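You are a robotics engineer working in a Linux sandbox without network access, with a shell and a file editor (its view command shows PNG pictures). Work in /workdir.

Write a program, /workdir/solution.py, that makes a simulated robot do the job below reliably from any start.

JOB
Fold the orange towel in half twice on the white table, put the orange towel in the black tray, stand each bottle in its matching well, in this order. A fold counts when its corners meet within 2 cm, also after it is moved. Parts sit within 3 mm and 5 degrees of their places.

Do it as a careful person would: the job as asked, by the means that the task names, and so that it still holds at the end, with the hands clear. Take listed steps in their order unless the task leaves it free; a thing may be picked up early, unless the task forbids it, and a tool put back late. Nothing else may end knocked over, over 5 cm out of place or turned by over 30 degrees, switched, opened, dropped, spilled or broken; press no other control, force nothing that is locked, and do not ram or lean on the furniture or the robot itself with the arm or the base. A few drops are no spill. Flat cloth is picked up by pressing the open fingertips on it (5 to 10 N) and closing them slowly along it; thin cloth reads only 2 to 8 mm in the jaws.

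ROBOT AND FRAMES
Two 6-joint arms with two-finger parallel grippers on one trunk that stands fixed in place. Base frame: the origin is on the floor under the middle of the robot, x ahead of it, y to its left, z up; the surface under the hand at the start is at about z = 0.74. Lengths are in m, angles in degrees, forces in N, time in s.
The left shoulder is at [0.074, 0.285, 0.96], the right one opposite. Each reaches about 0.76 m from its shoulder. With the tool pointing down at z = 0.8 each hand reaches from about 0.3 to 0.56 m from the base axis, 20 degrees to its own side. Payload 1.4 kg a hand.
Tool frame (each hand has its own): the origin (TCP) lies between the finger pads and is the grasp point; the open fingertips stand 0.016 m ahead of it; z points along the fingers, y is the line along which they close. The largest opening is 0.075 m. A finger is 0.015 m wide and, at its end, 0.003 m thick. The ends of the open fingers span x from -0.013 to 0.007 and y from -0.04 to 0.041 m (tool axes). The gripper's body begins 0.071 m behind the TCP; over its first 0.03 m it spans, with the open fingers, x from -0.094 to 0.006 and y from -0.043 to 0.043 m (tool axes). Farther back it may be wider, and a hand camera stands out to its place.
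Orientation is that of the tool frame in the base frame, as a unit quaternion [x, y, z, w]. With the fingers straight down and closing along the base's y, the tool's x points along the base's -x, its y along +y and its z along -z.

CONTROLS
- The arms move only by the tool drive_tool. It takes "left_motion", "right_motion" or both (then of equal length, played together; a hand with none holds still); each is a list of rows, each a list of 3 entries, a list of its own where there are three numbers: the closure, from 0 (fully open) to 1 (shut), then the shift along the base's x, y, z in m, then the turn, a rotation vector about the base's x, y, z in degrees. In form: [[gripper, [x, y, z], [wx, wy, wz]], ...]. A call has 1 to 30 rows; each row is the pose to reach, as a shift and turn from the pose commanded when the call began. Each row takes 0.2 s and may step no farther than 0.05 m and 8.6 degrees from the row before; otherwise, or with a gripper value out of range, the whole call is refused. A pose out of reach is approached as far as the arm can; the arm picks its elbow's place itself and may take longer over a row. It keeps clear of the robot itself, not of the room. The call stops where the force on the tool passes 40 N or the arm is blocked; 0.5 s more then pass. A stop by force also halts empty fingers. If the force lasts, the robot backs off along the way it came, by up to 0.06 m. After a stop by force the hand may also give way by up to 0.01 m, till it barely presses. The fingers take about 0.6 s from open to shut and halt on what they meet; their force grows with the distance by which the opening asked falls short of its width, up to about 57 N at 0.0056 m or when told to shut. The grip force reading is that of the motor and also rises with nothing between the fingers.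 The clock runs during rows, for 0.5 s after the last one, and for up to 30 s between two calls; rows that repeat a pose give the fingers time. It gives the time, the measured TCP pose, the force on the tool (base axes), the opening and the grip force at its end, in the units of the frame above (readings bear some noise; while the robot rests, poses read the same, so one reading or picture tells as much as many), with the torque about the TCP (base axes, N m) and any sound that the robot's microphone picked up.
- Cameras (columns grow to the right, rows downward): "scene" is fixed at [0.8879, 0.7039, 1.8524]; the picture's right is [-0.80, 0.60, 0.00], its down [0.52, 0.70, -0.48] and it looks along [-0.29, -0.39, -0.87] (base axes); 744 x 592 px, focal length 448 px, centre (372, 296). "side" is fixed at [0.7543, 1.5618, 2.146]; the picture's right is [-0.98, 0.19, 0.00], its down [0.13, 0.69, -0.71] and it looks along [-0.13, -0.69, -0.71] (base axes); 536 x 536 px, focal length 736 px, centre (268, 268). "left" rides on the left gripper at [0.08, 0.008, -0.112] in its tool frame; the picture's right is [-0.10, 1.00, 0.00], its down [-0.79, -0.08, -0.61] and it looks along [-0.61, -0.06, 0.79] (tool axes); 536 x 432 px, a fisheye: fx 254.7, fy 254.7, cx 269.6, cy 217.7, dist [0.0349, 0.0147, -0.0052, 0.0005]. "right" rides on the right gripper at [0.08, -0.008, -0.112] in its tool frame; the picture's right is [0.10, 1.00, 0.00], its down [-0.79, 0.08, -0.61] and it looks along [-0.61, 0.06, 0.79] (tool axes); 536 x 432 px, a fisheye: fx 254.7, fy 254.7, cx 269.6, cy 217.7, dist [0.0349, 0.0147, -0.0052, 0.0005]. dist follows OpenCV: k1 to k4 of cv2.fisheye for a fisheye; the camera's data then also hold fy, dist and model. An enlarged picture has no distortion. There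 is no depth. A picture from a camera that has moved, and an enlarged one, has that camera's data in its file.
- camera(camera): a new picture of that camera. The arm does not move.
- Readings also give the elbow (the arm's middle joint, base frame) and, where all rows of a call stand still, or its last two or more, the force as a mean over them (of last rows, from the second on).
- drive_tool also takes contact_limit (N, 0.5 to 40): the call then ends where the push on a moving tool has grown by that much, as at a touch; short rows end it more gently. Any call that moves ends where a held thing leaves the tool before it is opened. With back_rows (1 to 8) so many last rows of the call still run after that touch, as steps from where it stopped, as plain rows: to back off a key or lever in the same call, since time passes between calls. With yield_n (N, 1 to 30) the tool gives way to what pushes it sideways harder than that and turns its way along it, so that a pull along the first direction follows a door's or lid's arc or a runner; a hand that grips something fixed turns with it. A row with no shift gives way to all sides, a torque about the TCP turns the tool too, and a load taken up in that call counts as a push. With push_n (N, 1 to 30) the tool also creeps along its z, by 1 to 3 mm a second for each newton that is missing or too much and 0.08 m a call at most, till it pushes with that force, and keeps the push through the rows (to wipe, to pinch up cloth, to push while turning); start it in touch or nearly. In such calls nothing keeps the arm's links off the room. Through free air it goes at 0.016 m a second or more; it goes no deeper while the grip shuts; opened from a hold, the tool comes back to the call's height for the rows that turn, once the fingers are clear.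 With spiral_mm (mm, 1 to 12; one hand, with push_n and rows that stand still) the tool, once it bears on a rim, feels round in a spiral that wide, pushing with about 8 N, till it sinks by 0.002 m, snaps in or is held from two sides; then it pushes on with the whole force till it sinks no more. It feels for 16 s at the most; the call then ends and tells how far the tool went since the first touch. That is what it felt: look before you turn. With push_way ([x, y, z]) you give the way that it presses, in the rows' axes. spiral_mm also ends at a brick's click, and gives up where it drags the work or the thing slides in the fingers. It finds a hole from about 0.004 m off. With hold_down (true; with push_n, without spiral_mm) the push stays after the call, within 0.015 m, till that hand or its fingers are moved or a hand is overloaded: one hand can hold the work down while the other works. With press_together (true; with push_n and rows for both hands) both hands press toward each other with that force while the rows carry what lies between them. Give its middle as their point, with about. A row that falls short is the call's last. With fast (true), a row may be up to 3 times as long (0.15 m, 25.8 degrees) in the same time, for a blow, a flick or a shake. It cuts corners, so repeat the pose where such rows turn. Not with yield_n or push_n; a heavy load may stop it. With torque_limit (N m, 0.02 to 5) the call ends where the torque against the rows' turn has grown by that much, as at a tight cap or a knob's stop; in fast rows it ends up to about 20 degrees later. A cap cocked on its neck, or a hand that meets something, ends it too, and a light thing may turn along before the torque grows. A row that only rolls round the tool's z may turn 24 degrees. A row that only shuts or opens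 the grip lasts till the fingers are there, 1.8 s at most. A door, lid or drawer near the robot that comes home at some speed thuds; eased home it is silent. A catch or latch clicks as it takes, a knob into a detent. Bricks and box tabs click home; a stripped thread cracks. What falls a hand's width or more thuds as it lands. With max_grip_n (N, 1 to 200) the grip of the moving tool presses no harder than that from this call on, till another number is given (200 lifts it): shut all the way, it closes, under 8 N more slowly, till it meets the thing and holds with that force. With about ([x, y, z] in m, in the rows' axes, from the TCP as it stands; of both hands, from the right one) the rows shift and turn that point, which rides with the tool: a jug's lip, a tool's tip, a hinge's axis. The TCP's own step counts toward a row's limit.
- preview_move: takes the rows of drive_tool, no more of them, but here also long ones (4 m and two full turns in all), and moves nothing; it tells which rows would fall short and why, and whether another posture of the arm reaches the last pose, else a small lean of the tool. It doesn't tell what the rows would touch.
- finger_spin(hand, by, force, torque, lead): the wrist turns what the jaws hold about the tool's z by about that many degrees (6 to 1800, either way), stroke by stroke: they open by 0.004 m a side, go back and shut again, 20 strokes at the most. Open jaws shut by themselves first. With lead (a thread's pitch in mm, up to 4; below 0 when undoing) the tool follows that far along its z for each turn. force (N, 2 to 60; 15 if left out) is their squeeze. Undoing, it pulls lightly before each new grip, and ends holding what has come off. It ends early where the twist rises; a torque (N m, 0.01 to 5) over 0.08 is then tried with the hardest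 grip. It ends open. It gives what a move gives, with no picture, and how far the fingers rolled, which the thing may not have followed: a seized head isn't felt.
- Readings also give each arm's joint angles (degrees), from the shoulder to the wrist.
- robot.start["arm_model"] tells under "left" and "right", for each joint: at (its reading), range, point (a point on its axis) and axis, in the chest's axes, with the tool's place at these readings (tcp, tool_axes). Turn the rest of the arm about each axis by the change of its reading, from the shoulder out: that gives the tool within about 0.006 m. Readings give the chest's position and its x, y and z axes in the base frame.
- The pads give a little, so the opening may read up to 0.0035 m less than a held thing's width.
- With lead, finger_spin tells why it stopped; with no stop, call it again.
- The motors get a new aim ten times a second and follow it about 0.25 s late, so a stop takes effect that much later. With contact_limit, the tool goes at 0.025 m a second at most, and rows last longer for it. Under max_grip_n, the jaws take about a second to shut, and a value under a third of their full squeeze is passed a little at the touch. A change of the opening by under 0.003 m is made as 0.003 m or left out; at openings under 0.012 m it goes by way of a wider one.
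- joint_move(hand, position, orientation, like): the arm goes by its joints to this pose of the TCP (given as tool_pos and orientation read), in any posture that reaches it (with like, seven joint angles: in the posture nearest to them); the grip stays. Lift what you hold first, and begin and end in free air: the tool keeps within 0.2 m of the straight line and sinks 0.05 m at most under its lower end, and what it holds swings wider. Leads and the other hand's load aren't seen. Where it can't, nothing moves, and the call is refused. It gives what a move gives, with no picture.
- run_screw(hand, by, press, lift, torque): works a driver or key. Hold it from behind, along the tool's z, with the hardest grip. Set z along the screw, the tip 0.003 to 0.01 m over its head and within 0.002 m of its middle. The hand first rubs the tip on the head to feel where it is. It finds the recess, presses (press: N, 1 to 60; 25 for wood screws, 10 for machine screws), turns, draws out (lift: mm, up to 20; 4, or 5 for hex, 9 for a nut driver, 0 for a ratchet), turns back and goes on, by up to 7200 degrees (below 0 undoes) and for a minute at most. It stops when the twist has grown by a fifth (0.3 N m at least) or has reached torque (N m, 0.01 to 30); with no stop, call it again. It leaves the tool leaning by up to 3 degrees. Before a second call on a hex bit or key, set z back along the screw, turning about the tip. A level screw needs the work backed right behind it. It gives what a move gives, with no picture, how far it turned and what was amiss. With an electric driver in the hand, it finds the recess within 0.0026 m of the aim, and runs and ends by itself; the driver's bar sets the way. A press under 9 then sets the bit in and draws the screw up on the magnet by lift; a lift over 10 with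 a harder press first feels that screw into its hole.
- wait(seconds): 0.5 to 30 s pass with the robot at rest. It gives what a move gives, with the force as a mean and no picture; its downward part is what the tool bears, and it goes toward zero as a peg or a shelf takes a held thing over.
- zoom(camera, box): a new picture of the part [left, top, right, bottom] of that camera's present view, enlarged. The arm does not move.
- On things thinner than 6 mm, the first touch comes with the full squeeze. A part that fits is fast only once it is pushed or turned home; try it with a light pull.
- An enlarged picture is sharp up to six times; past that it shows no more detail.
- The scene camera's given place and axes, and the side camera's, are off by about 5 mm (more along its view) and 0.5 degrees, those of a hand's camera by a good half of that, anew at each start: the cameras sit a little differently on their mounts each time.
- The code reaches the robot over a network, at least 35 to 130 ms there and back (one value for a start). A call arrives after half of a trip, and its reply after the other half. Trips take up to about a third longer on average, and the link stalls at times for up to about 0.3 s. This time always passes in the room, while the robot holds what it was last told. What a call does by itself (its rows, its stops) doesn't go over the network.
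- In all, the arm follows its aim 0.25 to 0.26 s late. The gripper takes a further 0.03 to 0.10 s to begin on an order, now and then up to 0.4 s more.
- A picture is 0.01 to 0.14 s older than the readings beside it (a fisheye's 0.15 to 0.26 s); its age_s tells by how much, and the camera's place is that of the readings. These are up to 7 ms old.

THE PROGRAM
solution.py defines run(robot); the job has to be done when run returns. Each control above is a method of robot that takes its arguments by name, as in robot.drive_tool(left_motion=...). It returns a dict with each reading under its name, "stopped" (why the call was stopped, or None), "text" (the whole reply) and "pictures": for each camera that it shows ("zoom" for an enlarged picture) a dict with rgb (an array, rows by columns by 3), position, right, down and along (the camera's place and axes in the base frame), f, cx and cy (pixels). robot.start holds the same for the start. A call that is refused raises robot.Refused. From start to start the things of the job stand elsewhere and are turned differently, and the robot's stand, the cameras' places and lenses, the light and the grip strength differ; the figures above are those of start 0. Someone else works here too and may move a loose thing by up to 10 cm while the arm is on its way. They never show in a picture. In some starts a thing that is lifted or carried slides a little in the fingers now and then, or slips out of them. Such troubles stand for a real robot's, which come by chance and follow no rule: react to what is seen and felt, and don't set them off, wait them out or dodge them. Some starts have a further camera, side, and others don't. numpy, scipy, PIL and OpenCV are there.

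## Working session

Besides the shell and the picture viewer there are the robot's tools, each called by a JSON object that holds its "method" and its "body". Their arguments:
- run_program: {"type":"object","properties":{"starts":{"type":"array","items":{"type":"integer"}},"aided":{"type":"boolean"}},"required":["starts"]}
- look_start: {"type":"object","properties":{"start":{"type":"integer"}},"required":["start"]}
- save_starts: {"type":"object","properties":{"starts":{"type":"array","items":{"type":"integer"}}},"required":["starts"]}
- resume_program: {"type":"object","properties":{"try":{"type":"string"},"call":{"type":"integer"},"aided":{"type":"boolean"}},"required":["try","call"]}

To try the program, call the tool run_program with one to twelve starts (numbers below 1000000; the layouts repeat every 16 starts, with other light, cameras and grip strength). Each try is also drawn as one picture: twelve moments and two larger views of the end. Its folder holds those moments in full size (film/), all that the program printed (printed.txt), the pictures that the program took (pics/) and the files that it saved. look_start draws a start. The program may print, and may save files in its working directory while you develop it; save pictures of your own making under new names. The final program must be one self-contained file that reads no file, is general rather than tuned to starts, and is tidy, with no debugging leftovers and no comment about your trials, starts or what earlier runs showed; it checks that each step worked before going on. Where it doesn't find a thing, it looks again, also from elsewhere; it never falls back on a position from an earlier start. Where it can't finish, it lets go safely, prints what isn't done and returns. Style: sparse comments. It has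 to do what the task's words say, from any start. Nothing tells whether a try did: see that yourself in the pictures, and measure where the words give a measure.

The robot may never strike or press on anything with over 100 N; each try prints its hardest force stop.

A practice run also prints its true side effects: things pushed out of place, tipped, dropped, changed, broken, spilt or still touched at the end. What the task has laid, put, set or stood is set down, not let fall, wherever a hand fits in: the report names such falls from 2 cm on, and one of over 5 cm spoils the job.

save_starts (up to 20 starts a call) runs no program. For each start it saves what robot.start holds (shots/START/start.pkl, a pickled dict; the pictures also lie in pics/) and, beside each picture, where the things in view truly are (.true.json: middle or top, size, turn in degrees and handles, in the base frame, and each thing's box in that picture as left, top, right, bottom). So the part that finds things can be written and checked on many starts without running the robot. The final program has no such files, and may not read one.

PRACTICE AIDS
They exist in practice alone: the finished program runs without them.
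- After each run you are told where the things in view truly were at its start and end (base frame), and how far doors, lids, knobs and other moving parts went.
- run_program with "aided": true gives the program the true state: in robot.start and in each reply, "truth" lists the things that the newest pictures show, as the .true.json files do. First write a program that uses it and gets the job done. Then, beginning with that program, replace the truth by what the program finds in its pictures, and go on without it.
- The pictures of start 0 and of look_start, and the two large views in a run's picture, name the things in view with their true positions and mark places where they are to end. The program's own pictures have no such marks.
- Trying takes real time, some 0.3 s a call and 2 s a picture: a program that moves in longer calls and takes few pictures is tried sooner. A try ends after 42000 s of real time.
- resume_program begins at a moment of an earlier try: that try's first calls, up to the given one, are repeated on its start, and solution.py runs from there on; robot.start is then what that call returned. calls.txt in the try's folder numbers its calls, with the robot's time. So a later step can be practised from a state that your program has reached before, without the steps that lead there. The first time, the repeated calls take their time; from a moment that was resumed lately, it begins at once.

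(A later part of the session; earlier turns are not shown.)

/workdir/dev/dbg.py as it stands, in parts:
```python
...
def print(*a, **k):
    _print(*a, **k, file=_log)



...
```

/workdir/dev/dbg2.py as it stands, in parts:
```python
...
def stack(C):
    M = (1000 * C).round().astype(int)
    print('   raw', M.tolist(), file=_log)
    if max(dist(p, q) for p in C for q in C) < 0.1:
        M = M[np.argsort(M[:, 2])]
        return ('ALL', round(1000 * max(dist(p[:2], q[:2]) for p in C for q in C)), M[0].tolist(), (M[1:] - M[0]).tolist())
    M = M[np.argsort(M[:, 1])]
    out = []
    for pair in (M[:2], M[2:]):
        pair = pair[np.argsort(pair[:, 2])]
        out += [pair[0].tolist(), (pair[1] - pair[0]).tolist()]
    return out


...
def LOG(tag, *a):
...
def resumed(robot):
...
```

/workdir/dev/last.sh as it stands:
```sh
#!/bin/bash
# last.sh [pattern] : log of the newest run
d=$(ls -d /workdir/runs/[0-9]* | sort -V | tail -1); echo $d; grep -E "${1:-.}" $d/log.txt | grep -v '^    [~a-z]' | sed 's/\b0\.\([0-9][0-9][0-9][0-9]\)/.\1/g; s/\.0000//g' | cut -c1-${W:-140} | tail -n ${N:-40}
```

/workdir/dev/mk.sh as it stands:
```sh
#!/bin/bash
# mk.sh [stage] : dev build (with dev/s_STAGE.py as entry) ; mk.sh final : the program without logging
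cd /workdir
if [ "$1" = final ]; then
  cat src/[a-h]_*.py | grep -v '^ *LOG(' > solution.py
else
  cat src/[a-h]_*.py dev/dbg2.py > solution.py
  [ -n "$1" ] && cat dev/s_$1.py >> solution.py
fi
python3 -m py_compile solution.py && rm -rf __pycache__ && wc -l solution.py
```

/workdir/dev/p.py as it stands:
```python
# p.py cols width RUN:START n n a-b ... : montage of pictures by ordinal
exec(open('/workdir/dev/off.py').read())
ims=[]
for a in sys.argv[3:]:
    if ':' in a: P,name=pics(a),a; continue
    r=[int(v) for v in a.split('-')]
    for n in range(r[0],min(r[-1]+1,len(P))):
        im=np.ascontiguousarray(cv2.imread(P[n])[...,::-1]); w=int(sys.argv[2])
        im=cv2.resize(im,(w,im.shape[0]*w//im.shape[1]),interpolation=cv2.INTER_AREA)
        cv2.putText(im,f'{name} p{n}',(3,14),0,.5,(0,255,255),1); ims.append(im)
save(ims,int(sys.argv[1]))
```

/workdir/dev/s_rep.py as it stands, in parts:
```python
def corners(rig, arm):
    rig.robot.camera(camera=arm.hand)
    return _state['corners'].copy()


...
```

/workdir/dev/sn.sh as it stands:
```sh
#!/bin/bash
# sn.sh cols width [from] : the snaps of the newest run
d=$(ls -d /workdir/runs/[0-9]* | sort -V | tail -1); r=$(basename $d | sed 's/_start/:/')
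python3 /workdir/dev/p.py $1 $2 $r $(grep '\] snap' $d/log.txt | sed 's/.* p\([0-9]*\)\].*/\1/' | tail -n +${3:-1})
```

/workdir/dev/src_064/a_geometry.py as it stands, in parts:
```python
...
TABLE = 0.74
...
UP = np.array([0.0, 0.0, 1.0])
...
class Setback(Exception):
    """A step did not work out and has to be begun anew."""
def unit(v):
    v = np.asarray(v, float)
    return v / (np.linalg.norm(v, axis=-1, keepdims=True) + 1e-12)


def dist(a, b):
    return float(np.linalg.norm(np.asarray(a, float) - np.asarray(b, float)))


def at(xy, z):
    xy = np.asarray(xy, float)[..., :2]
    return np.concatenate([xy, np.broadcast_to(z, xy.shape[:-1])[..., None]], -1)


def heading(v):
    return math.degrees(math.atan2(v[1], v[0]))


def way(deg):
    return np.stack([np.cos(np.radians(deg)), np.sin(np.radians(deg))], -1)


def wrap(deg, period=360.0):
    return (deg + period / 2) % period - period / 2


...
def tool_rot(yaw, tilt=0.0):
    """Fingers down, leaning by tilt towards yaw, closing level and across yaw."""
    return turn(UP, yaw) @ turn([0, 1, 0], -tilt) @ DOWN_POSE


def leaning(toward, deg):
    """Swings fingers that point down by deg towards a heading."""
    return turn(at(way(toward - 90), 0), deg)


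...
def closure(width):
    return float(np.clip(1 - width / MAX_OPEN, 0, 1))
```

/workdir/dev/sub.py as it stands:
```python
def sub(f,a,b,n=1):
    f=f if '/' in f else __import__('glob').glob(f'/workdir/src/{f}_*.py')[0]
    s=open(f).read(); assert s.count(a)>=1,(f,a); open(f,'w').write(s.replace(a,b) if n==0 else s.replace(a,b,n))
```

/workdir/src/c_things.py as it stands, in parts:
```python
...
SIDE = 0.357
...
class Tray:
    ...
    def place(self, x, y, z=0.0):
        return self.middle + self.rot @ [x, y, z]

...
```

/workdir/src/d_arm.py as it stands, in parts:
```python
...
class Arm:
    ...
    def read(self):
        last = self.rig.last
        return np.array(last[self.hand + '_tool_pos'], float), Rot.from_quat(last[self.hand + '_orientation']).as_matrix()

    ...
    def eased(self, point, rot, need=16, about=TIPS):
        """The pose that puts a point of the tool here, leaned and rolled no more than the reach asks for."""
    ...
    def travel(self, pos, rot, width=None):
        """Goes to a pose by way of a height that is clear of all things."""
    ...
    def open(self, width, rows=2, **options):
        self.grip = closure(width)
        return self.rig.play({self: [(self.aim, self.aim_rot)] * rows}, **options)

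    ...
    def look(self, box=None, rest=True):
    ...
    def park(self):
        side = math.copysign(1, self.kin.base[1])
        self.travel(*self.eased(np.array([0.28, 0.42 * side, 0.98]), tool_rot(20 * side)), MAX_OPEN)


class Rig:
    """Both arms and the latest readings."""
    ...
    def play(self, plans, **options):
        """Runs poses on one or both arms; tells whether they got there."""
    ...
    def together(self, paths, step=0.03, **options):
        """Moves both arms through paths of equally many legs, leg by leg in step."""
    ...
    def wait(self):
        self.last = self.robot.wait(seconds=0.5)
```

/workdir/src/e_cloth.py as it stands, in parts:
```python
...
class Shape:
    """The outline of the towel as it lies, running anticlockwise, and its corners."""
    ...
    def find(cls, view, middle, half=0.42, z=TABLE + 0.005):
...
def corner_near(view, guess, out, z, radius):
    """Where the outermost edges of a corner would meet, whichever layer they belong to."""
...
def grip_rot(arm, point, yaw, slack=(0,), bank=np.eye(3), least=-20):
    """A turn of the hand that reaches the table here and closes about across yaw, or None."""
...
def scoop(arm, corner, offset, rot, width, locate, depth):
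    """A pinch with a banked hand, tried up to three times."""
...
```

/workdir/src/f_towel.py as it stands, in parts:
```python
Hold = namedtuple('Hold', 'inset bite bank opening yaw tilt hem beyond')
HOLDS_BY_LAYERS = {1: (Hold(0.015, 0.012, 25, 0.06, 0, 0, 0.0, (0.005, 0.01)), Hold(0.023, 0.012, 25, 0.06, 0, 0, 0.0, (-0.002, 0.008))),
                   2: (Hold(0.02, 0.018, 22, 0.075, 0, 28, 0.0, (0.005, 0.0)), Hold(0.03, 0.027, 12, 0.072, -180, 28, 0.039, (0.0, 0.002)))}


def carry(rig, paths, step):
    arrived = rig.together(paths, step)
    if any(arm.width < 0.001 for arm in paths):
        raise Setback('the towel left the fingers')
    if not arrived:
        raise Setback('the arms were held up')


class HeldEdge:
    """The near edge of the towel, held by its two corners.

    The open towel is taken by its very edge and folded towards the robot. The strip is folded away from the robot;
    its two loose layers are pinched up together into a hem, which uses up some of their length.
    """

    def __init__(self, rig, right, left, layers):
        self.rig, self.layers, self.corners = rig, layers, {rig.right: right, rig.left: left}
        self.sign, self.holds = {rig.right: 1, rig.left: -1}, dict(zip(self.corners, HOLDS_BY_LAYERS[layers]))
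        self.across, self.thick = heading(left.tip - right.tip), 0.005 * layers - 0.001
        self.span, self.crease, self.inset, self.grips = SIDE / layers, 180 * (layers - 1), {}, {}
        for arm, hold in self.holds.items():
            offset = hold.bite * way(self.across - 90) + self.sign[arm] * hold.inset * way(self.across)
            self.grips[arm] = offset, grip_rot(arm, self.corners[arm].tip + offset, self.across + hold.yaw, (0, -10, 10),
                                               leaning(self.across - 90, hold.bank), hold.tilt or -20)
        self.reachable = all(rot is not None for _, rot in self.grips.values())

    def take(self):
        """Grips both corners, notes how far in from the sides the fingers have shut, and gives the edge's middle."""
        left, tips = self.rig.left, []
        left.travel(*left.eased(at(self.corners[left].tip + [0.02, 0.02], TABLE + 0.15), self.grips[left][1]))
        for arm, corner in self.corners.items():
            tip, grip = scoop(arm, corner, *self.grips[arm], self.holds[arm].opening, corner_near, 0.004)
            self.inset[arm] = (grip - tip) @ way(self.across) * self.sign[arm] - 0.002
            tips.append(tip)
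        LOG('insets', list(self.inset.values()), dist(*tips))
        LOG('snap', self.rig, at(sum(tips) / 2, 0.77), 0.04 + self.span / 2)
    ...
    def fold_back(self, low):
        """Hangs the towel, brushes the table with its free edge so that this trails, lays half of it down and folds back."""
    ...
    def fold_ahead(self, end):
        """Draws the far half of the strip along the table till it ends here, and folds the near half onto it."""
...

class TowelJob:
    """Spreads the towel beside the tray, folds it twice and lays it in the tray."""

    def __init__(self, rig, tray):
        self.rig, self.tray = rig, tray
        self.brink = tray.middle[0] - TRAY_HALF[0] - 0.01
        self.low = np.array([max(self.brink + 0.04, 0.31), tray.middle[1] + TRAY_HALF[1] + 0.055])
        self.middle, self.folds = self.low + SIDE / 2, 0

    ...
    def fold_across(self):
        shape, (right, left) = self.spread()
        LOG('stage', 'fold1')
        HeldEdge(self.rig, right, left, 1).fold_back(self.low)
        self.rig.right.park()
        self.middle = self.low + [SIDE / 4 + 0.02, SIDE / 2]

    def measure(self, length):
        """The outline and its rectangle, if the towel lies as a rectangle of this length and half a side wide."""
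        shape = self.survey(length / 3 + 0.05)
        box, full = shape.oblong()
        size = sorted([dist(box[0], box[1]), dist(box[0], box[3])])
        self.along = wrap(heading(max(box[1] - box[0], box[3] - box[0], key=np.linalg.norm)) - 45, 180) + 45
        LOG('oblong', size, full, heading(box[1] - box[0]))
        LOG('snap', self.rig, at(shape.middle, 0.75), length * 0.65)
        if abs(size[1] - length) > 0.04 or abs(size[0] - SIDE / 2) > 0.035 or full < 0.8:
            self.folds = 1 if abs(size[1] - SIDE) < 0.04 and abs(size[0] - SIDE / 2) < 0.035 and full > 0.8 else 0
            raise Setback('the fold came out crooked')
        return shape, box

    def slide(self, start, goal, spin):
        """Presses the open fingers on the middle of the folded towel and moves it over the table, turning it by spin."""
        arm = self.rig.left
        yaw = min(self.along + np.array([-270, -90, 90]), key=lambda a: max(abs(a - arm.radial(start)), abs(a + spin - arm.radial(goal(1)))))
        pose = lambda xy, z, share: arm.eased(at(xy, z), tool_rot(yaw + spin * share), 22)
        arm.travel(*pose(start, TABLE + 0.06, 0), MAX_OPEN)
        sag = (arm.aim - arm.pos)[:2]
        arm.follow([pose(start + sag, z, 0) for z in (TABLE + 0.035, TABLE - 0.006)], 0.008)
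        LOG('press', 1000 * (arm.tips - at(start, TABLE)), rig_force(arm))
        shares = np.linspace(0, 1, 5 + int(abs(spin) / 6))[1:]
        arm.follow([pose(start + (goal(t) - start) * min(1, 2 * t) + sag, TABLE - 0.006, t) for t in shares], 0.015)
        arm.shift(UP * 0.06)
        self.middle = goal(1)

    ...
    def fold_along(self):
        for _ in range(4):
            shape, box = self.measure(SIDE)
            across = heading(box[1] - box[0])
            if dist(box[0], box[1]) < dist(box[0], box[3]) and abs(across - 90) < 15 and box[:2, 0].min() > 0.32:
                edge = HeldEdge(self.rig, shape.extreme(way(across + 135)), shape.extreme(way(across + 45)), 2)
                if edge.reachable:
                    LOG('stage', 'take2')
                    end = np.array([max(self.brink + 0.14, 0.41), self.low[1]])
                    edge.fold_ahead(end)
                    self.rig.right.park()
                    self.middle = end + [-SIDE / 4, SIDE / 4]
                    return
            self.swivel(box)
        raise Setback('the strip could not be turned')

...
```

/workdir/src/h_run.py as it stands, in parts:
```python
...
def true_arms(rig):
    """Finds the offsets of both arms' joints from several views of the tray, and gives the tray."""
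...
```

View /tmp/m.png

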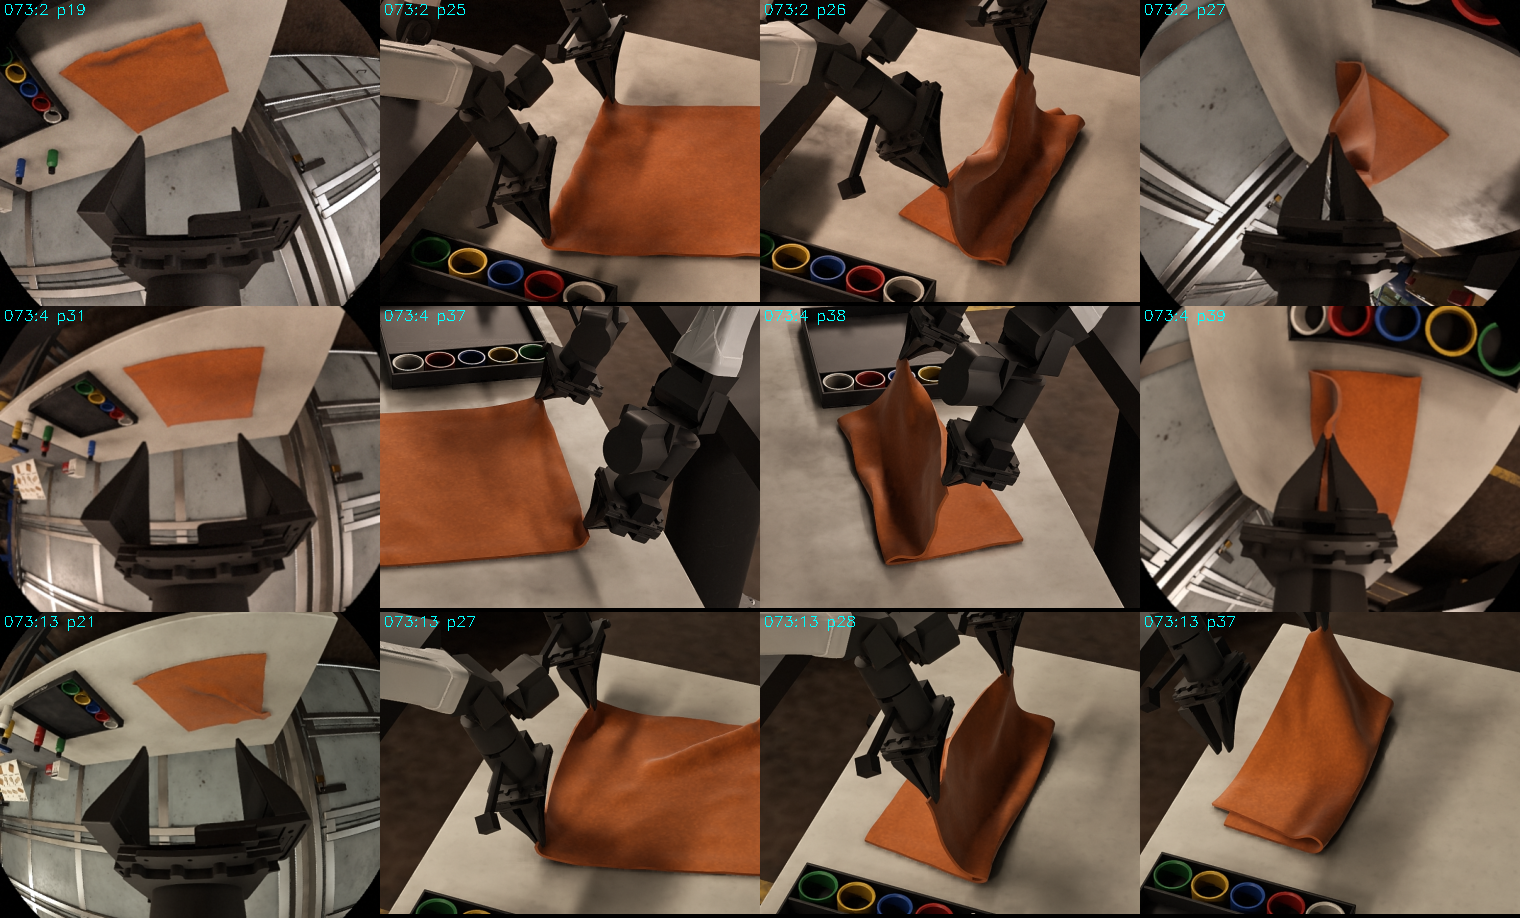

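```bash
cd /workdir; cp -r src dev/src_076; python3 - <<'E'
s=open('src/f_towel.py').read()
head=s[:s.index('class TowelJob:')]
new='''Hold = namedtuple('Hold', 'inset bite bank opening yaw tilt hem beyond')
HOLDS_BY_LAYERS = {1: (Hold(0.022, 0.025, 4, 0.06, 0, 0, 0.039, (0.001, -0.012)), Hold(0.024, 0.025, 4, 0.06, 0, 0, 0.039, (-0.004, -0.013))),
                   2: (Hold(0.02, 0.018, 22, 0.075, 0, 28, 0.0, (0.003, 0.0)), Hold(0.03, 0.027, 12, 0.072, -180, 28, 0.039, (-0.002, 0.004)))}


def carry(rig, paths, step):
    arrived = rig.together(paths, step)
    if any(arm.width < 0.001 for arm in paths):
        raise Setback('the towel left the fingers')
    if not arrived:
        raise Setback('the arms were held up')


class HeldEdge:
    """The near edge of the towel, held by its two corners and folded away from the robot.

    A loose corner is pinched up into a hem, which uses up some of its length and springs open when it is let go.
    The first fold is laid a little to one side, as its outer layer loses length in the second.
    """

    def __init__(self, rig, right, left, layers):
        self.rig, self.layers, self.corners = rig, layers, {rig.right: right, rig.left: left}
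        self.sign, self.holds = {rig.right: 1, rig.left: -1}, dict(zip(self.corners, HOLDS_BY_LAYERS[layers]))
        self.across, self.thick = heading(left.tip - right.tip), 0.005 * layers - 0.001
        self.span, self.inset, self.grips = SIDE / layers, {}, {}
        for arm, hold in self.holds.items():
            offset = hold.bite * way(self.across - 90) + self.sign[arm] * hold.inset * way(self.across)
            self.grips[arm] = offset, grip_rot(arm, self.corners[arm].tip + offset, self.across + hold.yaw, (0, -10, 10),
                                               leaning(self.across - 90, hold.bank), hold.tilt or -20)
        self.reachable = all(rot is not None for _, rot in self.grips.values())

    def take(self):
        """Grips both corners, notes how far in from the sides the fingers have shut, and gives the edge's middle."""
        left, tips = self.rig.left, []
        left.travel(*left.eased(at(self.corners[left].tip + [0.02, 0.02], TABLE + 0.15), self.grips[left][1]))
        for arm, corner in self.corners.items():
            tip, grip = scoop(arm, corner, *self.grips[arm], self.holds[arm].opening, corner_near, 0.004)
            self.inset[arm] = (grip - tip) @ way(self.across) * self.sign[arm] - 0.002
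            tips.append(tip)
        LOG('insets', list(self.inset.values()), dist(*tips))
        LOG('snap', self.rig, at(sum(tips) / 2, 0.77), 0.04 + self.span / 2)
        return sum(tips) / 2

    def pose(self, arm, lower, short, height, bank, across):
        """The pose that holds a corner so far short of its lower one, and so high."""
        hold, ahead = self.holds[arm], way(across - 90)
        flap = at((SIDE / 2 - short) * ahead, height)
        point = at(lower - SIDE / 2 * ahead + self.sign[arm] * self.inset[arm] * way(across), arm.floor) + flap - hold.hem * unit(flap)
        return arm.eased(point, leaning(across - 90, bank) @ tool_rot(across + hold.yaw, hold.tilt))

    def move(self, legs, step=0.03):
        carry(self.rig, {arm: [leg[arm] for leg in legs] for arm in self.sign}, step)

    def sweep(self, middle, *legs, across=90):
        """Moves the edge through legs of (short, height, bank), as measured from the middle of the far edge."""
        self.move([{arm: self.pose(arm, middle - sign * (self.span / 2 - 0.003) * way(across), *leg, across)
                    for arm, sign in self.sign.items()} for leg in legs])

    def lower_corners(self, middle):
        """The free corners as each hand sees its own, and the heading of their edge; None if they lie badly."""
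        lower = {}
        for arm, sign in self.sign.items():
            guess, out = middle - [0, sign * self.span / 2], way(-45 * sign)
            shape = Shape.find(arm.look(), guess, 0.15, arm.floor + self.thick)
            good = [c.tip for c in (shape.corners if shape else [])
                    if (c.clean > 0.4 or self.layers > 1) and c.out @ out > 0.85 and dist(c.tip, guess) < 0.08]
            LOG('lower', arm.hand, guess, shape and [(c.tip, c.clean) for c in shape.corners if dist(c.tip, guess) < 0.09])
            if not good:
                return None
            lower[arm] = max(good, key=lambda tip: tip @ out)
        edge = lower[self.rig.left] - lower[self.rig.right]
        LOG('edge', np.linalg.norm(edge), heading(edge))
        return (lower, heading(edge)) if abs(np.linalg.norm(edge) - self.span) < 0.02 and abs(heading(edge) - 90) < 10 * self.layers else None

    def land(self, lower, across):
        """Sets the held corners down on the free ones, along a path that brings the fold no farther than its place."""
        sag, ahead = {arm: np.zeros(3) for arm in lower}, way(across - 90)

        def over(short, height):
            return {arm: self.pose(arm, tip + self.holds[arm].beyond @ way([across - 90, across]) + sag[arm][:2], short,
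                                   height + 1.5 * self.thick + sag[arm][2], -30, across) for arm, tip in lower.items()}

        for legs in ([(0.085, 0.104)], [(0.064, 0.099), (0.043, 0.069), (0.03, 0.044)]):
            self.move([over(*leg) for leg in legs], 0.015)
            sag = {arm: arm.aim - arm.pos for arm in lower}
        for arm, sign in self.sign.items():
            seen = corner_near(arm.look(), lower[arm], way(across - 90 - 45 * sign), arm.floor + self.thick, 0.025)
            LOG('lower', arm.hand, None if seen is None else 1000 * (seen - lower[arm]), 1000 * (arm.aim - arm.pos))
            lower[arm] = lower[arm] if seen is None else seen
        self.move([over(0.019, 0.024), over(0.011, 0.012)], 0.01)
        LOG('tips', [(1000 * (arm.tips - at(tip, arm.floor))) for arm, tip in lower.items()])
        LOG('snap', self.rig, at(sum(lower.values()) / 2 - 0.08 * ahead, 0.77), 0.05 + self.span / 2)
        for arm, hold in self.holds.items():
            arm.grip = closure(0.018 + self.thick + 0.5 * hold.hem)
        self.rig.play({arm: [(arm.aim + UP * 0.3 * hold.hem, arm.aim_rot)] * 4 for arm, hold in self.holds.items()}, max_grip_n=200)
        LOG('landed', self.rig)
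        self.rig.together({arm: [arm.eased(arm.aim + at((out + 0.4 * hold.hem) * ahead, rise), arm.aim_rot, about=np.zeros(3))
                                 for out, rise in ((0.019, 0.012), (0.026, 0.06))] for arm, hold in self.holds.items()}, 0.02)
        LOG('snap', self.rig, at(sum(lower.values()) / 2 - 0.08 * ahead, 0.77), 0.05 + self.span / 2)

    def smooth(self, lower, across):
        """Strokes out the kinks that the fingers have left in the corners."""
        top = 2 * self.thick
        legs = [(0.045, top + 0.06), (0.045, top + 0.01), (0.012, top + 0.005), (0.012, top / 2 - 0.012), (0.012, top / 2 - 0.012), (0.012, top + 0.1)]
        for arm in lower:
            arm.grip = 1.0
        self.rig.together({arm: [arm.eased(at(tip + np.array([-short, 0.02 * self.sign[arm]]) @ way([across - 90, across]), arm.floor + height),
                                           tool_rot(across + self.holds[arm].yaw, self.holds[arm].tilt)) for short, height in legs]
                           for arm, tip in lower.items()}, 0.015)
        for arm in lower:
            arm.grip = 0.0

    def fold(self, end):
        """Draws the towel in till the middle of its far edge lies here, and folds the near half onto the far one.

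        An open towel whose far edge lies badly is hung up and laid down anew, brushing the table so that this edge trails.
        """
        self.sweep(self.take() + SIDE * way(self.across - 90), (SIDE - 0.015, 0.06, 15), across=self.across)
        self.sweep(end, (0.15, 0.16, 12), (0.165, 0.24, 5))
        for left in range(2 if self.layers == 1 else 0, -1, -1):
            LOG('snap', self.rig, at(end - [0.08, 0], 0.83), 0.1 + self.span / 2)
            self.sweep(end, (0.175, 0.185, 0), (0.125, 0.128, -15))
            lower = self.lower_corners(end)
            if lower:
                self.land(*lower)
                return self.smooth(*lower)
            if left:
                self.sweep(end, (0.05, 0.28, 0), (-0.05, 0.385, 0))
                self.rig.wait()
                self.sweep(end, (-0.03, 0.352, 0), (0.06, 0.338, 0), (0.095, 0.3, 0), (0.135, 0.25, 0))
        raise Setback('the towel did not lie down straight')


'''
s=s.replace(head,new)
open('src/f_towel.py','w').write(s)
exec(open('dev/sub.py').read())
sub('f',"""        HeldEdge(self.rig, right, left, 1).fold_back(self.low)
        self.rig.right.park()
        self.middle = self.low + [SIDE / 4 + 0.02, SIDE / 2]
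""","""        self.fold(HeldEdge(self.rig, right, left, 1), max(self.brink + 0.17, 0.42))

    def fold(self, edge, far):
        end = np.array([far, self.low[1] + edge.span / 2])
        edge.fold(end)
        self.rig.right.park()
        self.middle = end - [SIDE / 4, 0]
""")
sub('f',"""                    end = np.array([max(self.brink + 0.14, 0.41), self.low[1]])
                    edge.fold_ahead(end)
                    self.rig.right.park()
                    self.middle = end + [-SIDE / 4, SIDE / 4]
                    return
""","""                    return self.fold(edge, max(self.brink + 0.15, 0.41))
""")
sub('f',"self.along = wrap(heading(max(box[1] - box[0], box[3] - box[0], key=np.linalg.norm)) - 45, 180) + 45","self.along = wrap(heading(max(box[1] - box[0], box[3] - box[0], key=np.linalg.norm)) + 45, 180) - 45")
sub('f',"yaw = min(self.along + np.array([-270, -90, 90])","yaw = min(self.along + np.array([-270, -90, 90, 270])")
E
cat > dev/s_f1.py <<'E'


def stage(robot):
    rig, tray = resumed(robot) if robot.start['time'] > 0.1 else (None, None)
    if rig is None:
        rig = Rig(robot)
        tray = true_arms(rig)
    job = TowelJob(rig, tray)
    LOG('stage', 'fold_across')
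    job.fold_across()
    LOG('stage', 'fold_along')
    job.measure(SIDE)
E
dev/mk.sh f1; sed -n 152,156p runs/073_start4/calls.txt
```

```text
1910 solution.py
152 228.9 s drive_tool
153 229.9 s wait
154 230.0 s camera
155 233.8 s drive_tool
156 238.2 s drive_tool
```

{"method": "resume_program", "body": {"try": "073_start4", "call": 154, "aided": true}}

```text
start 4: the program ran to its end; ended at 308 s after 61 calls; force stops 0; side effects: none; picture: runs/077_start4/film.png
truly, at the start (base frame, m): orange towel middle [0.543, 0.241, 0.76], its own corners [[0.516, 0.29, 0.743], [0.416, 0.228, 0.743], [0.679, 0.142, 0.745], [0.58, 0.362, 0.744]], 34% lying open; white table top [0.65, 0.015, 0.74], turned -90.0 degrees; black tray top [0.47, -0.208, 0.744], turned -90.0 degrees; glaze bottle middle [0.37, -0.38, 0.795], turned -150.0 degrees; polish bottle middle [0.534, -0.501, 0.795], turned -34.0 degrees; sealant bottle middle [0.709, -0.353, 0.79], turned -66.0 degrees; compound bottle middle [0.383, -0.514, 0.79], turned -171.0 degrees; wax bottle middle [0.491, -0.424, 0.785], turned 53.0 degrees; black tray middle [0.47, -0.175, 0.755], turned -90.0 degrees
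truly, at the end (base frame, m): orange towel middle [0.422, 0.22, 0.746], its own corners [[0.512, 0.386, 0.754], [0.507, 0.048, 0.752], [0.504, 0.044, 0.748], [0.512, 0.397, 0.743]], 51% lying open; white table top [0.65, 0.015, 0.74], turned -90.0 degrees; black tray top [0.47, -0.208, 0.744], turned -90.0 degrees; glaze bottle middle [0.37, -0.38, 0.795], turned -150.0 degrees; polish bottle middle [0.534, -0.501, 0.795], turned -34.0 degrees; sealant bottle middle [0.709, -0.353, 0.79], turned -66.0 degrees; compound bottle middle [0.383, -0.514, 0.79], turned -171.0 degrees; wax bottle middle [0.491, -0.424, 0.785], turned 53.0 degrees; black tray middle [0.47, -0.175, 0.755], turned -90.0 degrees
```

```bash
cd /workdir; dev/last.sh 'snap|held|shut|edge|crash|Error|call|tips|lower|oblong'; dev/sn.sh 3 420
```

```text
/workdir/runs/077_start4
[19 p4] shut right [7.  6.3 1.6] (-.7000 -.7000 5.3000)
[20 p4] held right .0035
[30 p6] shut left [8.4 0.2 2. ] (-.9000 -.2000 4.7000)
[31 p6] held left .0045
[32 p7] snap (705 42 750) (-315 17 0) (726 399 743) (-302 3 28)
[35 p8] snap (502 44 750) (-175 6 173) (512 397 743) (-173 -17 205)
[38 p9] lower right [.4996 .0424] (([.5019 .0544] 1))
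[40 p10] lower left [.4996 .3994] (([0.5    .4124] 1))
[40 p10] edge .3580 90.2983
[44 p11] lower right [ 2.1 -4.2] [ 2.   0.8 -1.2]
[46 p12] lower left [1.7 0.7] [-0.9  1.4 -2.2]
[47 p12] tips ([-51.8  14.6  16.5] [-51.7 -32.1  14.8])
[48 p13] snap (504 45 750) (-71 -1 1) (513 397 743) (-51 -14 21)
[51 p14] snap (503 44 750) (1 4 4) (513 397 743) (-7 -11 22)
[59 p16] oblong (.1814 .3627) .9462 90
[60 p17] snap (504 44 748) (3 4 4) (512 397 743) (0 -11 11)
```

View /tmp/m.png

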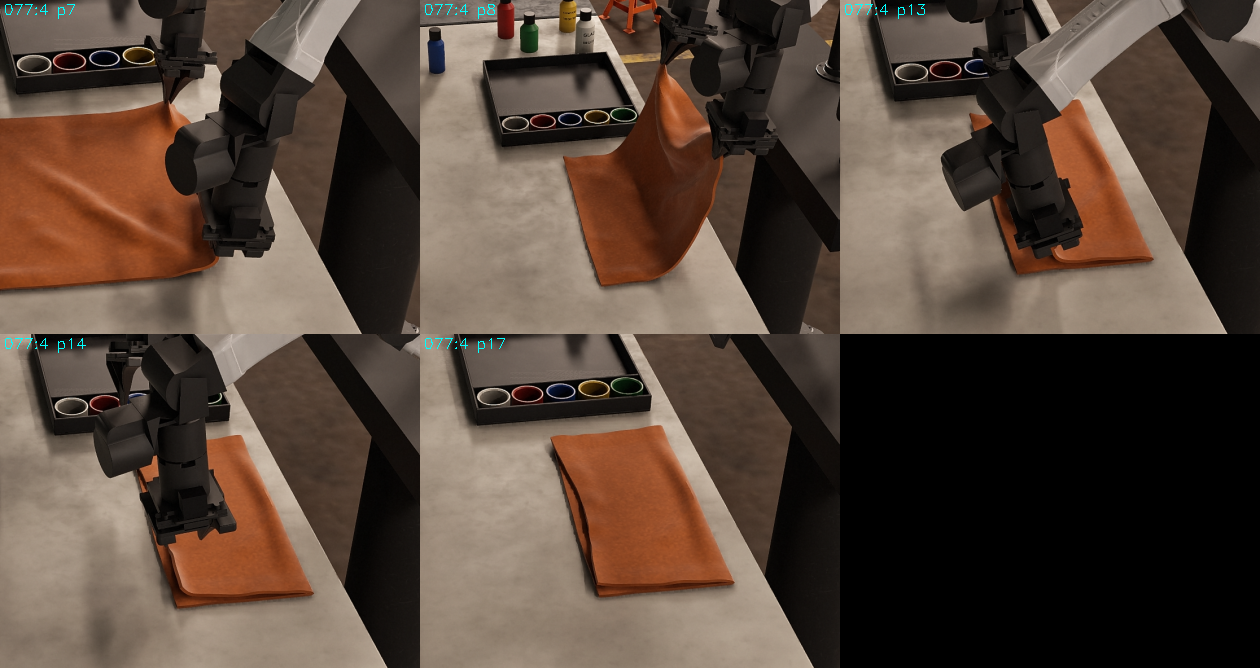

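```bash
cd /workdir; python3 - <<'E'
exec(open('dev/sub.py').read())
sub('f',"self.inset[arm] = (grip - tip) @ way(self.across) * self.sign[arm] - 0.002","self.inset[arm] = (grip - tip + self.grips[arm][0]) / 2 @ way(self.across) * self.sign[arm] - 0.002")
sub('f',"Hold(0.022, 0.025, 4, 0.06, 0, 0, 0.039, (0.001, -0.012))","Hold(0.024, 0.025, 4, 0.06, 0, 0, 0.039, (0.001, -0.014))")
sub('dev/dbg2.py',"""    print('   raw', M.tolist(), file=_log)
""","""    print('   raw', M.tolist(), file=_log)
    if max(dist(p, q) for p in C for q in C) > 0.3 and np.ptp(C[:, 0]) > np.ptp(C[:, 1]):
        M = M[np.argsort(M[:, 0])]
        return [v.tolist() for pair in (M[:2], M[2:]) for pair in [pair[np.argsort(pair[:, 2])]] for v in (pair[0], pair[1] - pair[0])]
""")
E
dev/mk.sh tw
```

```text
1915 solution.py
```

{"method": "run_program", "body": {"starts": [0,1,3,5,7,8,11,13], "aided": true}}

```text
start 0: the program ran to its end; ended at 314 s after 209 calls; force stops 0; side effects: pk towel is still touched; picture: runs/078_start0/film.png
truly, at the start (base frame, m): orange towel middle [0.423, 0.229, 0.76], its own corners [[0.398, 0.278, 0.743], [0.293, 0.218, 0.743], [0.557, 0.095, 0.746], [0.434, 0.325, 0.747]], 35% lying open; white table top [0.55, 0.065, 0.74], turned -90.0 degrees; black tray top [0.37, -0.158, 0.744], turned -90.0 degrees; glaze bottle middle [0.266, -0.332, 0.795], turned 4.0 degrees; polish bottle middle [0.383, -0.345, 0.795], turned -53.0 degrees; sealant bottle middle [0.661, -0.224, 0.79], turned -32.0 degrees; compound bottle middle [0.274, -0.435, 0.79], turned 103.0 degrees; wax bottle middle [0.682, -0.352, 0.785], turned -171.0 degrees; black tray middle [0.37, -0.125, 0.755], turned -90.0 degrees
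truly, at the end (base frame, m): orange towel middle [0.288, 0.159, 0.773], its own corners [[0.266, 0.24, 0.838], [0.275, 0.239, 0.866], [0.388, 0.182, 0.757], [0.404, 0.239, 0.744]], 28% lying open; white table top [0.55, 0.065, 0.74], turned -90.0 degrees; black tray top [0.37, -0.158, 0.744], turned -90.0 degrees; glaze bottle middle [0.266, -0.332, 0.795], turned 4.0 degrees; polish bottle middle [0.383, -0.345, 0.795], turned -53.0 degrees; sealant bottle middle [0.661, -0.224, 0.79], turned -32.0 degrees; compound bottle middle [0.274, -0.435, 0.79], turned 103.0 degrees; wax bottle middle [0.682, -0.352, 0.785], turned -171.0 degrees; black tray middle [0.37, -0.125, 0.755], turned -90.0 degrees

start 1: the program ran to its end; ended at 475 s after 318 calls; force stops 0; side effects: none; picture: runs/078_start1/film.png
truly, at the start (base frame, m): orange towel middle [0.506, 0.284, 0.761], its own corners [[0.497, 0.341, 0.743], [0.38, 0.297, 0.743], [0.609, 0.182, 0.745], [0.541, 0.387, 0.744]], 31% lying open; white table top [0.6, 0.065, 0.74], turned -90.0 degrees; black tray top [0.42, -0.158, 0.744], turned -90.0 degrees; glaze bottle middle [0.331, -0.355, 0.795], turned 174.0 degrees; polish bottle middle [0.449, -0.423, 0.795], turned 26.0 degrees; sealant bottle middle [0.375, -0.418, 0.79], turned -113.0 degrees; compound bottle middle [0.449, -0.331, 0.79], turned 153.0 degrees; wax bottle middle [0.698, -0.322, 0.785], turned 121.0 degrees; black tray middle [0.42, -0.125, 0.755], turned -90.0 degrees
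truly, at the end (base frame, m): orange towel middle [0.438, -0.184, 0.758], its own corners [[0.525, -0.113, 0.768], [0.533, -0.103, 0.757], [0.529, -0.117, 0.751], [0.519, -0.099, 0.748]], 25% lying open; white table top [0.6, 0.065, 0.74], turned -90.0 degrees; black tray top [0.42, -0.158, 0.744], turned -90.0 degrees; glaze bottle middle [0.331, -0.355, 0.795], turned 174.0 degrees; polish bottle middle [0.449, -0.423, 0.795], turned 26.0 degrees; sealant bottle middle [0.375, -0.418, 0.79], turned -113.0 degrees; compound bottle middle [0.449, -0.331, 0.79], turned 153.0 degrees; wax bottle middle [0.698, -0.322, 0.785], turned 121.0 degrees; black tray middle [0.42, -0.125, 0.755], turned -90.0 degrees

start 3: the program ran to its end; ended at 373 s after 257 calls; force stops 0; side effects: none; picture: runs/078_start3/film.png
truly, at the start (base frame, m): orange towel middle [0.486, 0.254, 0.76], its own corners [[0.396, 0.308, 0.743], [0.38, 0.19, 0.743], [0.67, 0.215, 0.745], [0.472, 0.356, 0.745]], 33% lying open; white table top [0.6, 0.065, 0.74], turned -90.0 degrees; black tray top [0.42, -0.158, 0.744], turned -90.0 degrees; glaze bottle middle [0.506, -0.456, 0.795], turned -60.0 degrees; polish bottle middle [0.4, -0.483, 0.795], turned 138.0 degrees; sealant bottle middle [0.682, -0.286, 0.79], turned 160.0 degrees; compound bottle middle [0.368, -0.352, 0.79], turned 158.0 degrees; wax bottle middle [0.59, -0.333, 0.785], turned 37.0 degrees; black tray middle [0.42, -0.125, 0.755], turned -90.0 degrees; timing belt middle [0.48, -0.785, 0.751], turned 0.0 degrees; brown kit box lid flap middle [0.435, -0.891, 0.741], turned to 0.0 degrees (shut 90.0, open 0.0)
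truly, at the end (base frame, m): orange towel middle [0.536, 0.359, 0.743], its own corners [[0.346, 0.519, 0.743], [0.381, 0.164, 0.744], [0.729, 0.212, 0.749], [0.691, 0.56, 0.745]], 99% lying open; white table top [0.6, 0.065, 0.74], turned -90.0 degrees; black tray top [0.42, -0.158, 0.744], turned -90.0 degrees; glaze bottle middle [0.506, -0.456, 0.795], turned -60.0 degrees; polish bottle middle [0.4, -0.483, 0.795], turned 138.0 degrees; sealant bottle middle [0.682, -0.286, 0.79], turned 160.0 degrees; compound bottle middle [0.368, -0.352, 0.79], turned 158.0 degrees; wax bottle middle [0.59, -0.333, 0.785], turned 37.0 degrees; black tray middle [0.42, -0.125, 0.755], turned -90.0 degrees
truly, parts that move: brown kit box lid flap turns from 90 (shut) to 0 (open) degrees: 0 at the start, 0 to 0 on the way, 0 at the end

start 5: the program ran to its end; ended at 290 s after 177 calls; force stops 0; side effects: none; picture: runs/078_start5/film.png
truly, at the start (base frame, m): orange towel middle [0.368, 0.237, 0.761], its own corners [[0.336, 0.307, 0.743], [0.25, 0.215, 0.743], [0.524, 0.147, 0.746], [0.393, 0.35, 0.746]], 30% lying open; white table top [0.5, 0.015, 0.74], turned -90.0 degrees; black tray top [0.32, -0.208, 0.744], turned -90.0 degrees; glaze bottle middle [0.297, -0.411, 0.795], turned -22.0 degrees; polish bottle middle [0.202, -0.494, 0.795], turned -43.0 degrees; sealant bottle middle [0.614, -0.326, 0.79], turned 104.0 degrees; compound bottle middle [0.535, -0.355, 0.79], turned 24.0 degrees; wax bottle middle [0.464, -0.414, 0.785], turned -92.0 degrees; black tray middle [0.32, -0.175, 0.755], turned -90.0 degrees; timing belt middle [0.38, -0.835, 0.751], turned 0.0 degrees
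truly, at the end (base frame, m): orange towel middle [0.465, 0.253, 0.748], its own corners [[0.312, 0.399, 0.743], [0.323, 0.047, 0.743], [0.633, 0.185, 0.75], [0.665, 0.37, 0.743]], 73% lying open; white table top [0.5, 0.015, 0.74], turned -90.0 degrees; black tray top [0.32, -0.208, 0.744], turned -90.0 degrees; glaze bottle middle [0.297, -0.411, 0.795], turned -22.0 degrees; polish bottle middle [0.202, -0.494, 0.795], turned -43.0 degrees; sealant bottle middle [0.614, -0.326, 0.79], turned 104.0 degrees; compound bottle middle [0.535, -0.355, 0.79], turned 24.0 degrees; wax bottle middle [0.464, -0.414, 0.785], turned -92.0 degrees; black tray middle [0.32, -0.175, 0.755], turned -90.0 degrees

start 7: the program ran to its end; ended at 440 s after 310 calls; force stops 0; side effects: none; picture: runs/078_start7/film.png
truly, at the start (base frame, m): orange towel middle [0.398, 0.407, 0.759], its own corners [[0.324, 0.462, 0.743], [0.294, 0.348, 0.743], [0.573, 0.357, 0.745], [0.408, 0.523, 0.743]], 31% lying open; white table top [0.55, 0.115, 0.74], turned -90.0 degrees; black tray top [0.37, -0.108, 0.744], turned -90.0 degrees; glaze bottle middle [0.327, -0.305, 0.795], turned 20.0 degrees; polish bottle middle [0.395, -0.37, 0.795], turned 10.0 degrees; sealant bottle middle [0.257, -0.414, 0.79], turned 83.0 degrees; compound bottle middle [0.481, -0.403, 0.79], turned 16.0 degrees; wax bottle middle [0.638, -0.307, 0.785], turned 86.0 degrees; black tray middle [0.37, -0.075, 0.755], turned -90.0 degrees
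truly, at the end (base frame, m): orange towel middle [0.379, -0.116, 0.757], its own corners [[0.464, -0.034, 0.758], [0.467, -0.031, 0.752], [0.454, -0.018, 0.751], [0.451, -0.029, 0.765]], 27% lying open; white table top [0.55, 0.115, 0.74], turned -90.0 degrees; black tray top [0.37, -0.108, 0.744], turned -90.0 degrees; glaze bottle middle [0.327, -0.305, 0.795], turned 20.0 degrees; polish bottle middle [0.395, -0.37, 0.795], turned 10.0 degrees; sealant bottle middle [0.257, -0.414, 0.79], turned 83.0 degrees; compound bottle middle [0.481, -0.403, 0.79], turned 16.0 degrees; wax bottle middle [0.638, -0.307, 0.785], turned 86.0 degrees; black tray middle [0.37, -0.075, 0.755], turned -90.0 degrees

start 8: the program ran to its end; ended at 316 s after 224 calls; force stops 0; side effects: pk towel is still touched; picture: runs/078_start8/film.png
truly, at the start (base frame, m): orange towel middle [0.514, 0.331, 0.757], its own corners [[0.42, 0.381, 0.743], [0.425, 0.267, 0.743], [0.696, 0.282, 0.746], [0.507, 0.446, 0.744]], 37% lying open; white table top [0.6, 0.165, 0.74], turned -90.0 degrees; black tray top [0.42, -0.058, 0.744], turned -90.0 degrees; glaze bottle middle [0.317, -0.303, 0.795], turned -42.0 degrees; polish bottle middle [0.559, -0.305, 0.795], turned 73.0 degrees; sealant bottle middle [0.497, -0.231, 0.79], turned 166.0 degrees; compound bottle middle [0.666, -0.306, 0.79], turned -68.0 degrees; wax bottle middle [0.35, -0.231, 0.785], turned 157.0 degrees; black tray middle [0.42, -0.025, 0.755], turned -90.0 degrees; timing belt middle [0.48, -0.685, 0.751], turned 0.0 degrees; brown kit box lid flap middle [0.435, -0.791, 0.741], turned to 0.0 degrees (shut 90.0, open 0.0)
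truly, at the end (base frame, m): orange towel middle [0.309, 0.269, 0.773], its own corners [[0.399, 0.377, 0.784], [0.42, 0.35, 0.743], [0.286, 0.354, 0.834], [0.295, 0.34, 0.857]], 28% lying open; white table top [0.6, 0.165, 0.74], turned -90.0 degrees; black tray top [0.42, -0.058, 0.744], turned -90.0 degrees; glaze bottle middle [0.317, -0.303, 0.795], turned -42.0 degrees; polish bottle middle [0.559, -0.305, 0.795], turned 73.0 degrees; sealant bottle middle [0.497, -0.231, 0.79], turned 166.0 degrees; compound bottle middle [0.666, -0.306, 0.79], turned -68.0 degrees; wax bottle middle [0.35, -0.231, 0.785], turned 157.0 degrees; black tray middle [0.42, -0.025, 0.755], turned -90.0 degrees
truly, parts that move: brown kit box lid flap turns from 90 (shut) to 0 (open) degrees: 0 at the start, 0 to 0 on the way, 0 at the end

start 11: the program ran to its end; ended at 633 s after 425 calls; force stops 0; side effects: none; picture: runs/078_start11/film.png
truly, at the start (base frame, m): orange towel middle [0.482, 0.33, 0.759], its own corners [[0.441, 0.406, 0.744], [0.368, 0.296, 0.743], [0.646, 0.242, 0.745], [0.479, 0.433, 0.747]], 32% lying open; white table top [0.65, 0.115, 0.74], turned -90.0 degrees; black tray top [0.47, -0.108, 0.744], turned -90.0 degrees; glaze bottle middle [0.496, -0.403, 0.795], turned -163.0 degrees; polish bottle middle [0.49, -0.294, 0.795], turned -110.0 degrees; sealant bottle middle [0.338, -0.301, 0.79], turned 148.0 degrees; compound bottle middle [0.413, -0.314, 0.79], turned 54.0 degrees; wax bottle middle [0.42, -0.432, 0.785], turned 91.0 degrees; black tray middle [0.47, -0.075, 0.755], turned -90.0 degrees
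truly, at the end (base frame, m): orange towel middle [0.47, -0.108, 0.757], its own corners [[0.536, -0.016, 0.759], [0.552, -0.025, 0.754], [0.547, -0.008, 0.75], [0.527, -0.007, 0.762]], 26% lying open; white table top [0.65, 0.115, 0.74], turned -90.0 degrees; black tray top [0.47, -0.108, 0.744], turned -90.0 degrees; glaze bottle middle [0.496, -0.403, 0.795], turned -163.0 degrees; polish bottle middle [0.49, -0.294, 0.795], turned -110.0 degrees; sealant bottle middle [0.338, -0.301, 0.79], turned 148.0 degrees; compound bottle middle [0.413, -0.314, 0.79], turned 54.0 degrees; wax bottle middle [0.42, -0.432, 0.785], turned 91.0 degrees; black tray middle [0.47, -0.075, 0.755], turned -90.0 degrees

start 13: the program ran to its end; ended at 640 s after 398 calls; force stops 0; side effects: pk towel is still touched; picture: runs/078_start13/film.png
truly, at the start (base frame, m): orange towel middle [0.463, 0.168, 0.761], its own corners [[0.446, 0.237, 0.743], [0.363, 0.152, 0.743], [0.596, 0.103, 0.743], [0.467, 0.261, 0.757]], 29% lying open; white table top [0.65, 0.015, 0.74], turned -90.0 degrees; black tray top [0.47, -0.208, 0.744], turned -90.0 degrees; glaze bottle middle [0.339, -0.383, 0.795], turned 102.0 degrees; polish bottle middle [0.507, -0.378, 0.795], turned -86.0 degrees; sealant bottle middle [0.317, -0.462, 0.79], turned 25.0 degrees; compound bottle middle [0.4, -0.479, 0.79], turned -57.0 degrees; wax bottle middle [0.639, -0.391, 0.785], turned -43.0 degrees; black tray middle [0.47, -0.175, 0.755], turned -90.0 degrees
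truly, at the end (base frame, m): orange towel middle [0.363, 0.091, 0.772], its own corners [[0.337, 0.198, 0.83], [0.343, 0.18, 0.847], [0.471, 0.176, 0.748], [0.481, 0.173, 0.744]], 30% lying open; white table top [0.65, 0.015, 0.74], turned -90.0 degrees; black tray top [0.47, -0.208, 0.744], turned -90.0 degrees; glaze bottle middle [0.339, -0.383, 0.795], turned 102.0 degrees; polish bottle middle [0.507, -0.378, 0.795], turned -86.0 degrees; sealant bottle middle [0.317, -0.462, 0.79], turned 25.0 degrees; compound bottle middle [0.4, -0.479, 0.79], turned -57.0 degrees; wax bottle middle [0.639, -0.391, 0.785], turned -43.0 degrees; black tray middle [0.47, -0.175, 0.755], turned -90.0 degrees
```

```bash
cd /workdir; W=260 python3 dev/sum.py 078
```

```text
== 078_start0
  36/p11 fold_across: 35 L 68 NR 70
  81/p20 fold1: !98 fingers did not catch towe;
  150/p36 fold_along: 48 (181 358) 873 88 (407 92 744) (-54 7 10) (409 434 746) (-1 -18 9) slide 46 (178 357) 889 90 (359 261 746) (18 -1 9) (697 267 744) (-13 -55 14)
  169/p42 take2: !209 towel did not lie down str;
== 078_start1
  36/p11 fold_across: 31 L 72 NR 78 FR 84 FL 83 NL 91
  139/p29 fold1:
  207/p48 fold_along: 52 (187 371) 931 90 (430 98 744) (-6 -9 8) (409 454 743) (15 -17 11) slide 51 (188 367) 903 93 (361 248 743) (17 15 10) (704 282 744) (10 -6 7)
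  226/p54 take2:
  274/p67 stow: 26 (184 184) 947 100 ALL 18 (409 248 744) ((10 -5 4) (10 6 11) (4 -11 23)) slide 26 (184 184) 954 88 ALL 17 (470 262 744) ((8 -8 4) (11 4 11) (2 -11 23)) ALL 21 (519 -99 748) ((10 -18 3) (14 -4 9) (6 -14 20))
== 078_start3
  36/p11 fold_across: 33 L 63 NR !69 fingers did not catch towe; 63 NR 80 FR 85 NL !125 fingers did not catch towe; 85 NL 86 FL 99
  169/p33 fold1: !196 fingers did not catch towe; !225 fingers did not catch towe; !254 fingers did not catch towe; !257 fingers did not catch towe;
== 078_start5
  36/p11 fold_across: 30 L !51 fingers did not catch towe; 31 L 65 NR 79 FL 74
  119/p26 fold1: !136 fingers did not catch towe; !155 fingers did not catch towe; !174 fingers did not catch towe; !177 fingers did not catch towe;
== 078_start7
  36/p11 fold_across: 31 L !46 towel is not where it was; 31 L 47 NR 74 FR 98 FL 97
  139/p31 fold1:
  189/p44 fold_along: 52 (177 366) 952 91 (438 142 750) (-5 -11 8) (429 494 743) (0 -17 13) slide 51 (177 367) 946 91 (363 312 743) (17 -2 12) (710 317 750) (12 -6 8)
  208/p50 take2:
  261/p64 stow: 27 (186 186) 941 102 ALL 13 (402 314 746) ((13 -1 3) (8 -7 9) (1 -6 16)) slide 26 (185 187) 947 88 ALL 13 (433 314 746) ((12 -4 3) (6 -9 9) (-1 -7 16)) ALL 19 (454 -18 751) ((13 -13 1) (10 -16 7) (-3 -11 14))
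== 078_start8
  36/p11 fold_across: 37 L 65 NR 72 FL 88
  105/p24 fold1:
  165/p39 fold_along: 46 (177 363) 877 87 (425 188 743) (-91 15 13) (456 520 749) (3 19 0) slide 46 (179 363) 884 85 (375 370 749) (18 -4 0) (717 338 743) (-26 -92 13)
  184/p45 take2: !224 towel did not lie down str;
== 078_start11
  36/p11 fold_across: 32 L 59 NR 90 NL 83 FR 82 NL 82 FR 81 NL 81 FR 76 NL 82 NR 96 FL 83
  245/p45 fold1:
  305/p60 fold_along: 50 (185 365) 919 97 (541 179 746) (-7 5 15) (506 522 743) (0 -21 6) slide 50 (185 361) 925 88 (362 329 743) (20 -3 6) (708 316 746) (-6 -5 14)
  323/p66 take2:
  376/p80 stow: 26 (187 192) 917 106 ALL 32 (467 319 746) ((-2 -2 6) (-28 -3 10) (-32 5 12)) slide 27 (187 192) 929 87 ALL 26 (530 303 745) ((-2 -2 6) (-21 6 11) (-22 14 15)) ALL 31 (547 -8 750) ((5 -17 4) (-11 -8 9) (-20 1 12))
== 078_start13
  36/p11 fold_across: 29 L 45 NR 49 FL 51 NR 61 FL !123 fingers did not catch towe; 62 FL 66 NR 62 FL 70 NR 66 FL 73 NR 70 FL !234 fingers did not catch towe; 72 FL 78 NR 78 FL 85
  288/p46 fold1:
  342/p60 fold_along: 52 (184 365) 918 87 (508 42 744) (5 13 4) (532 390 743) (-18 -22 11) slide 50 (195 353) 910 87 (368 227 743) (22 -19 11) (708 209 744) (-11 5 4)
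  360/p66 take2: !398 towel did not lie down str;
```

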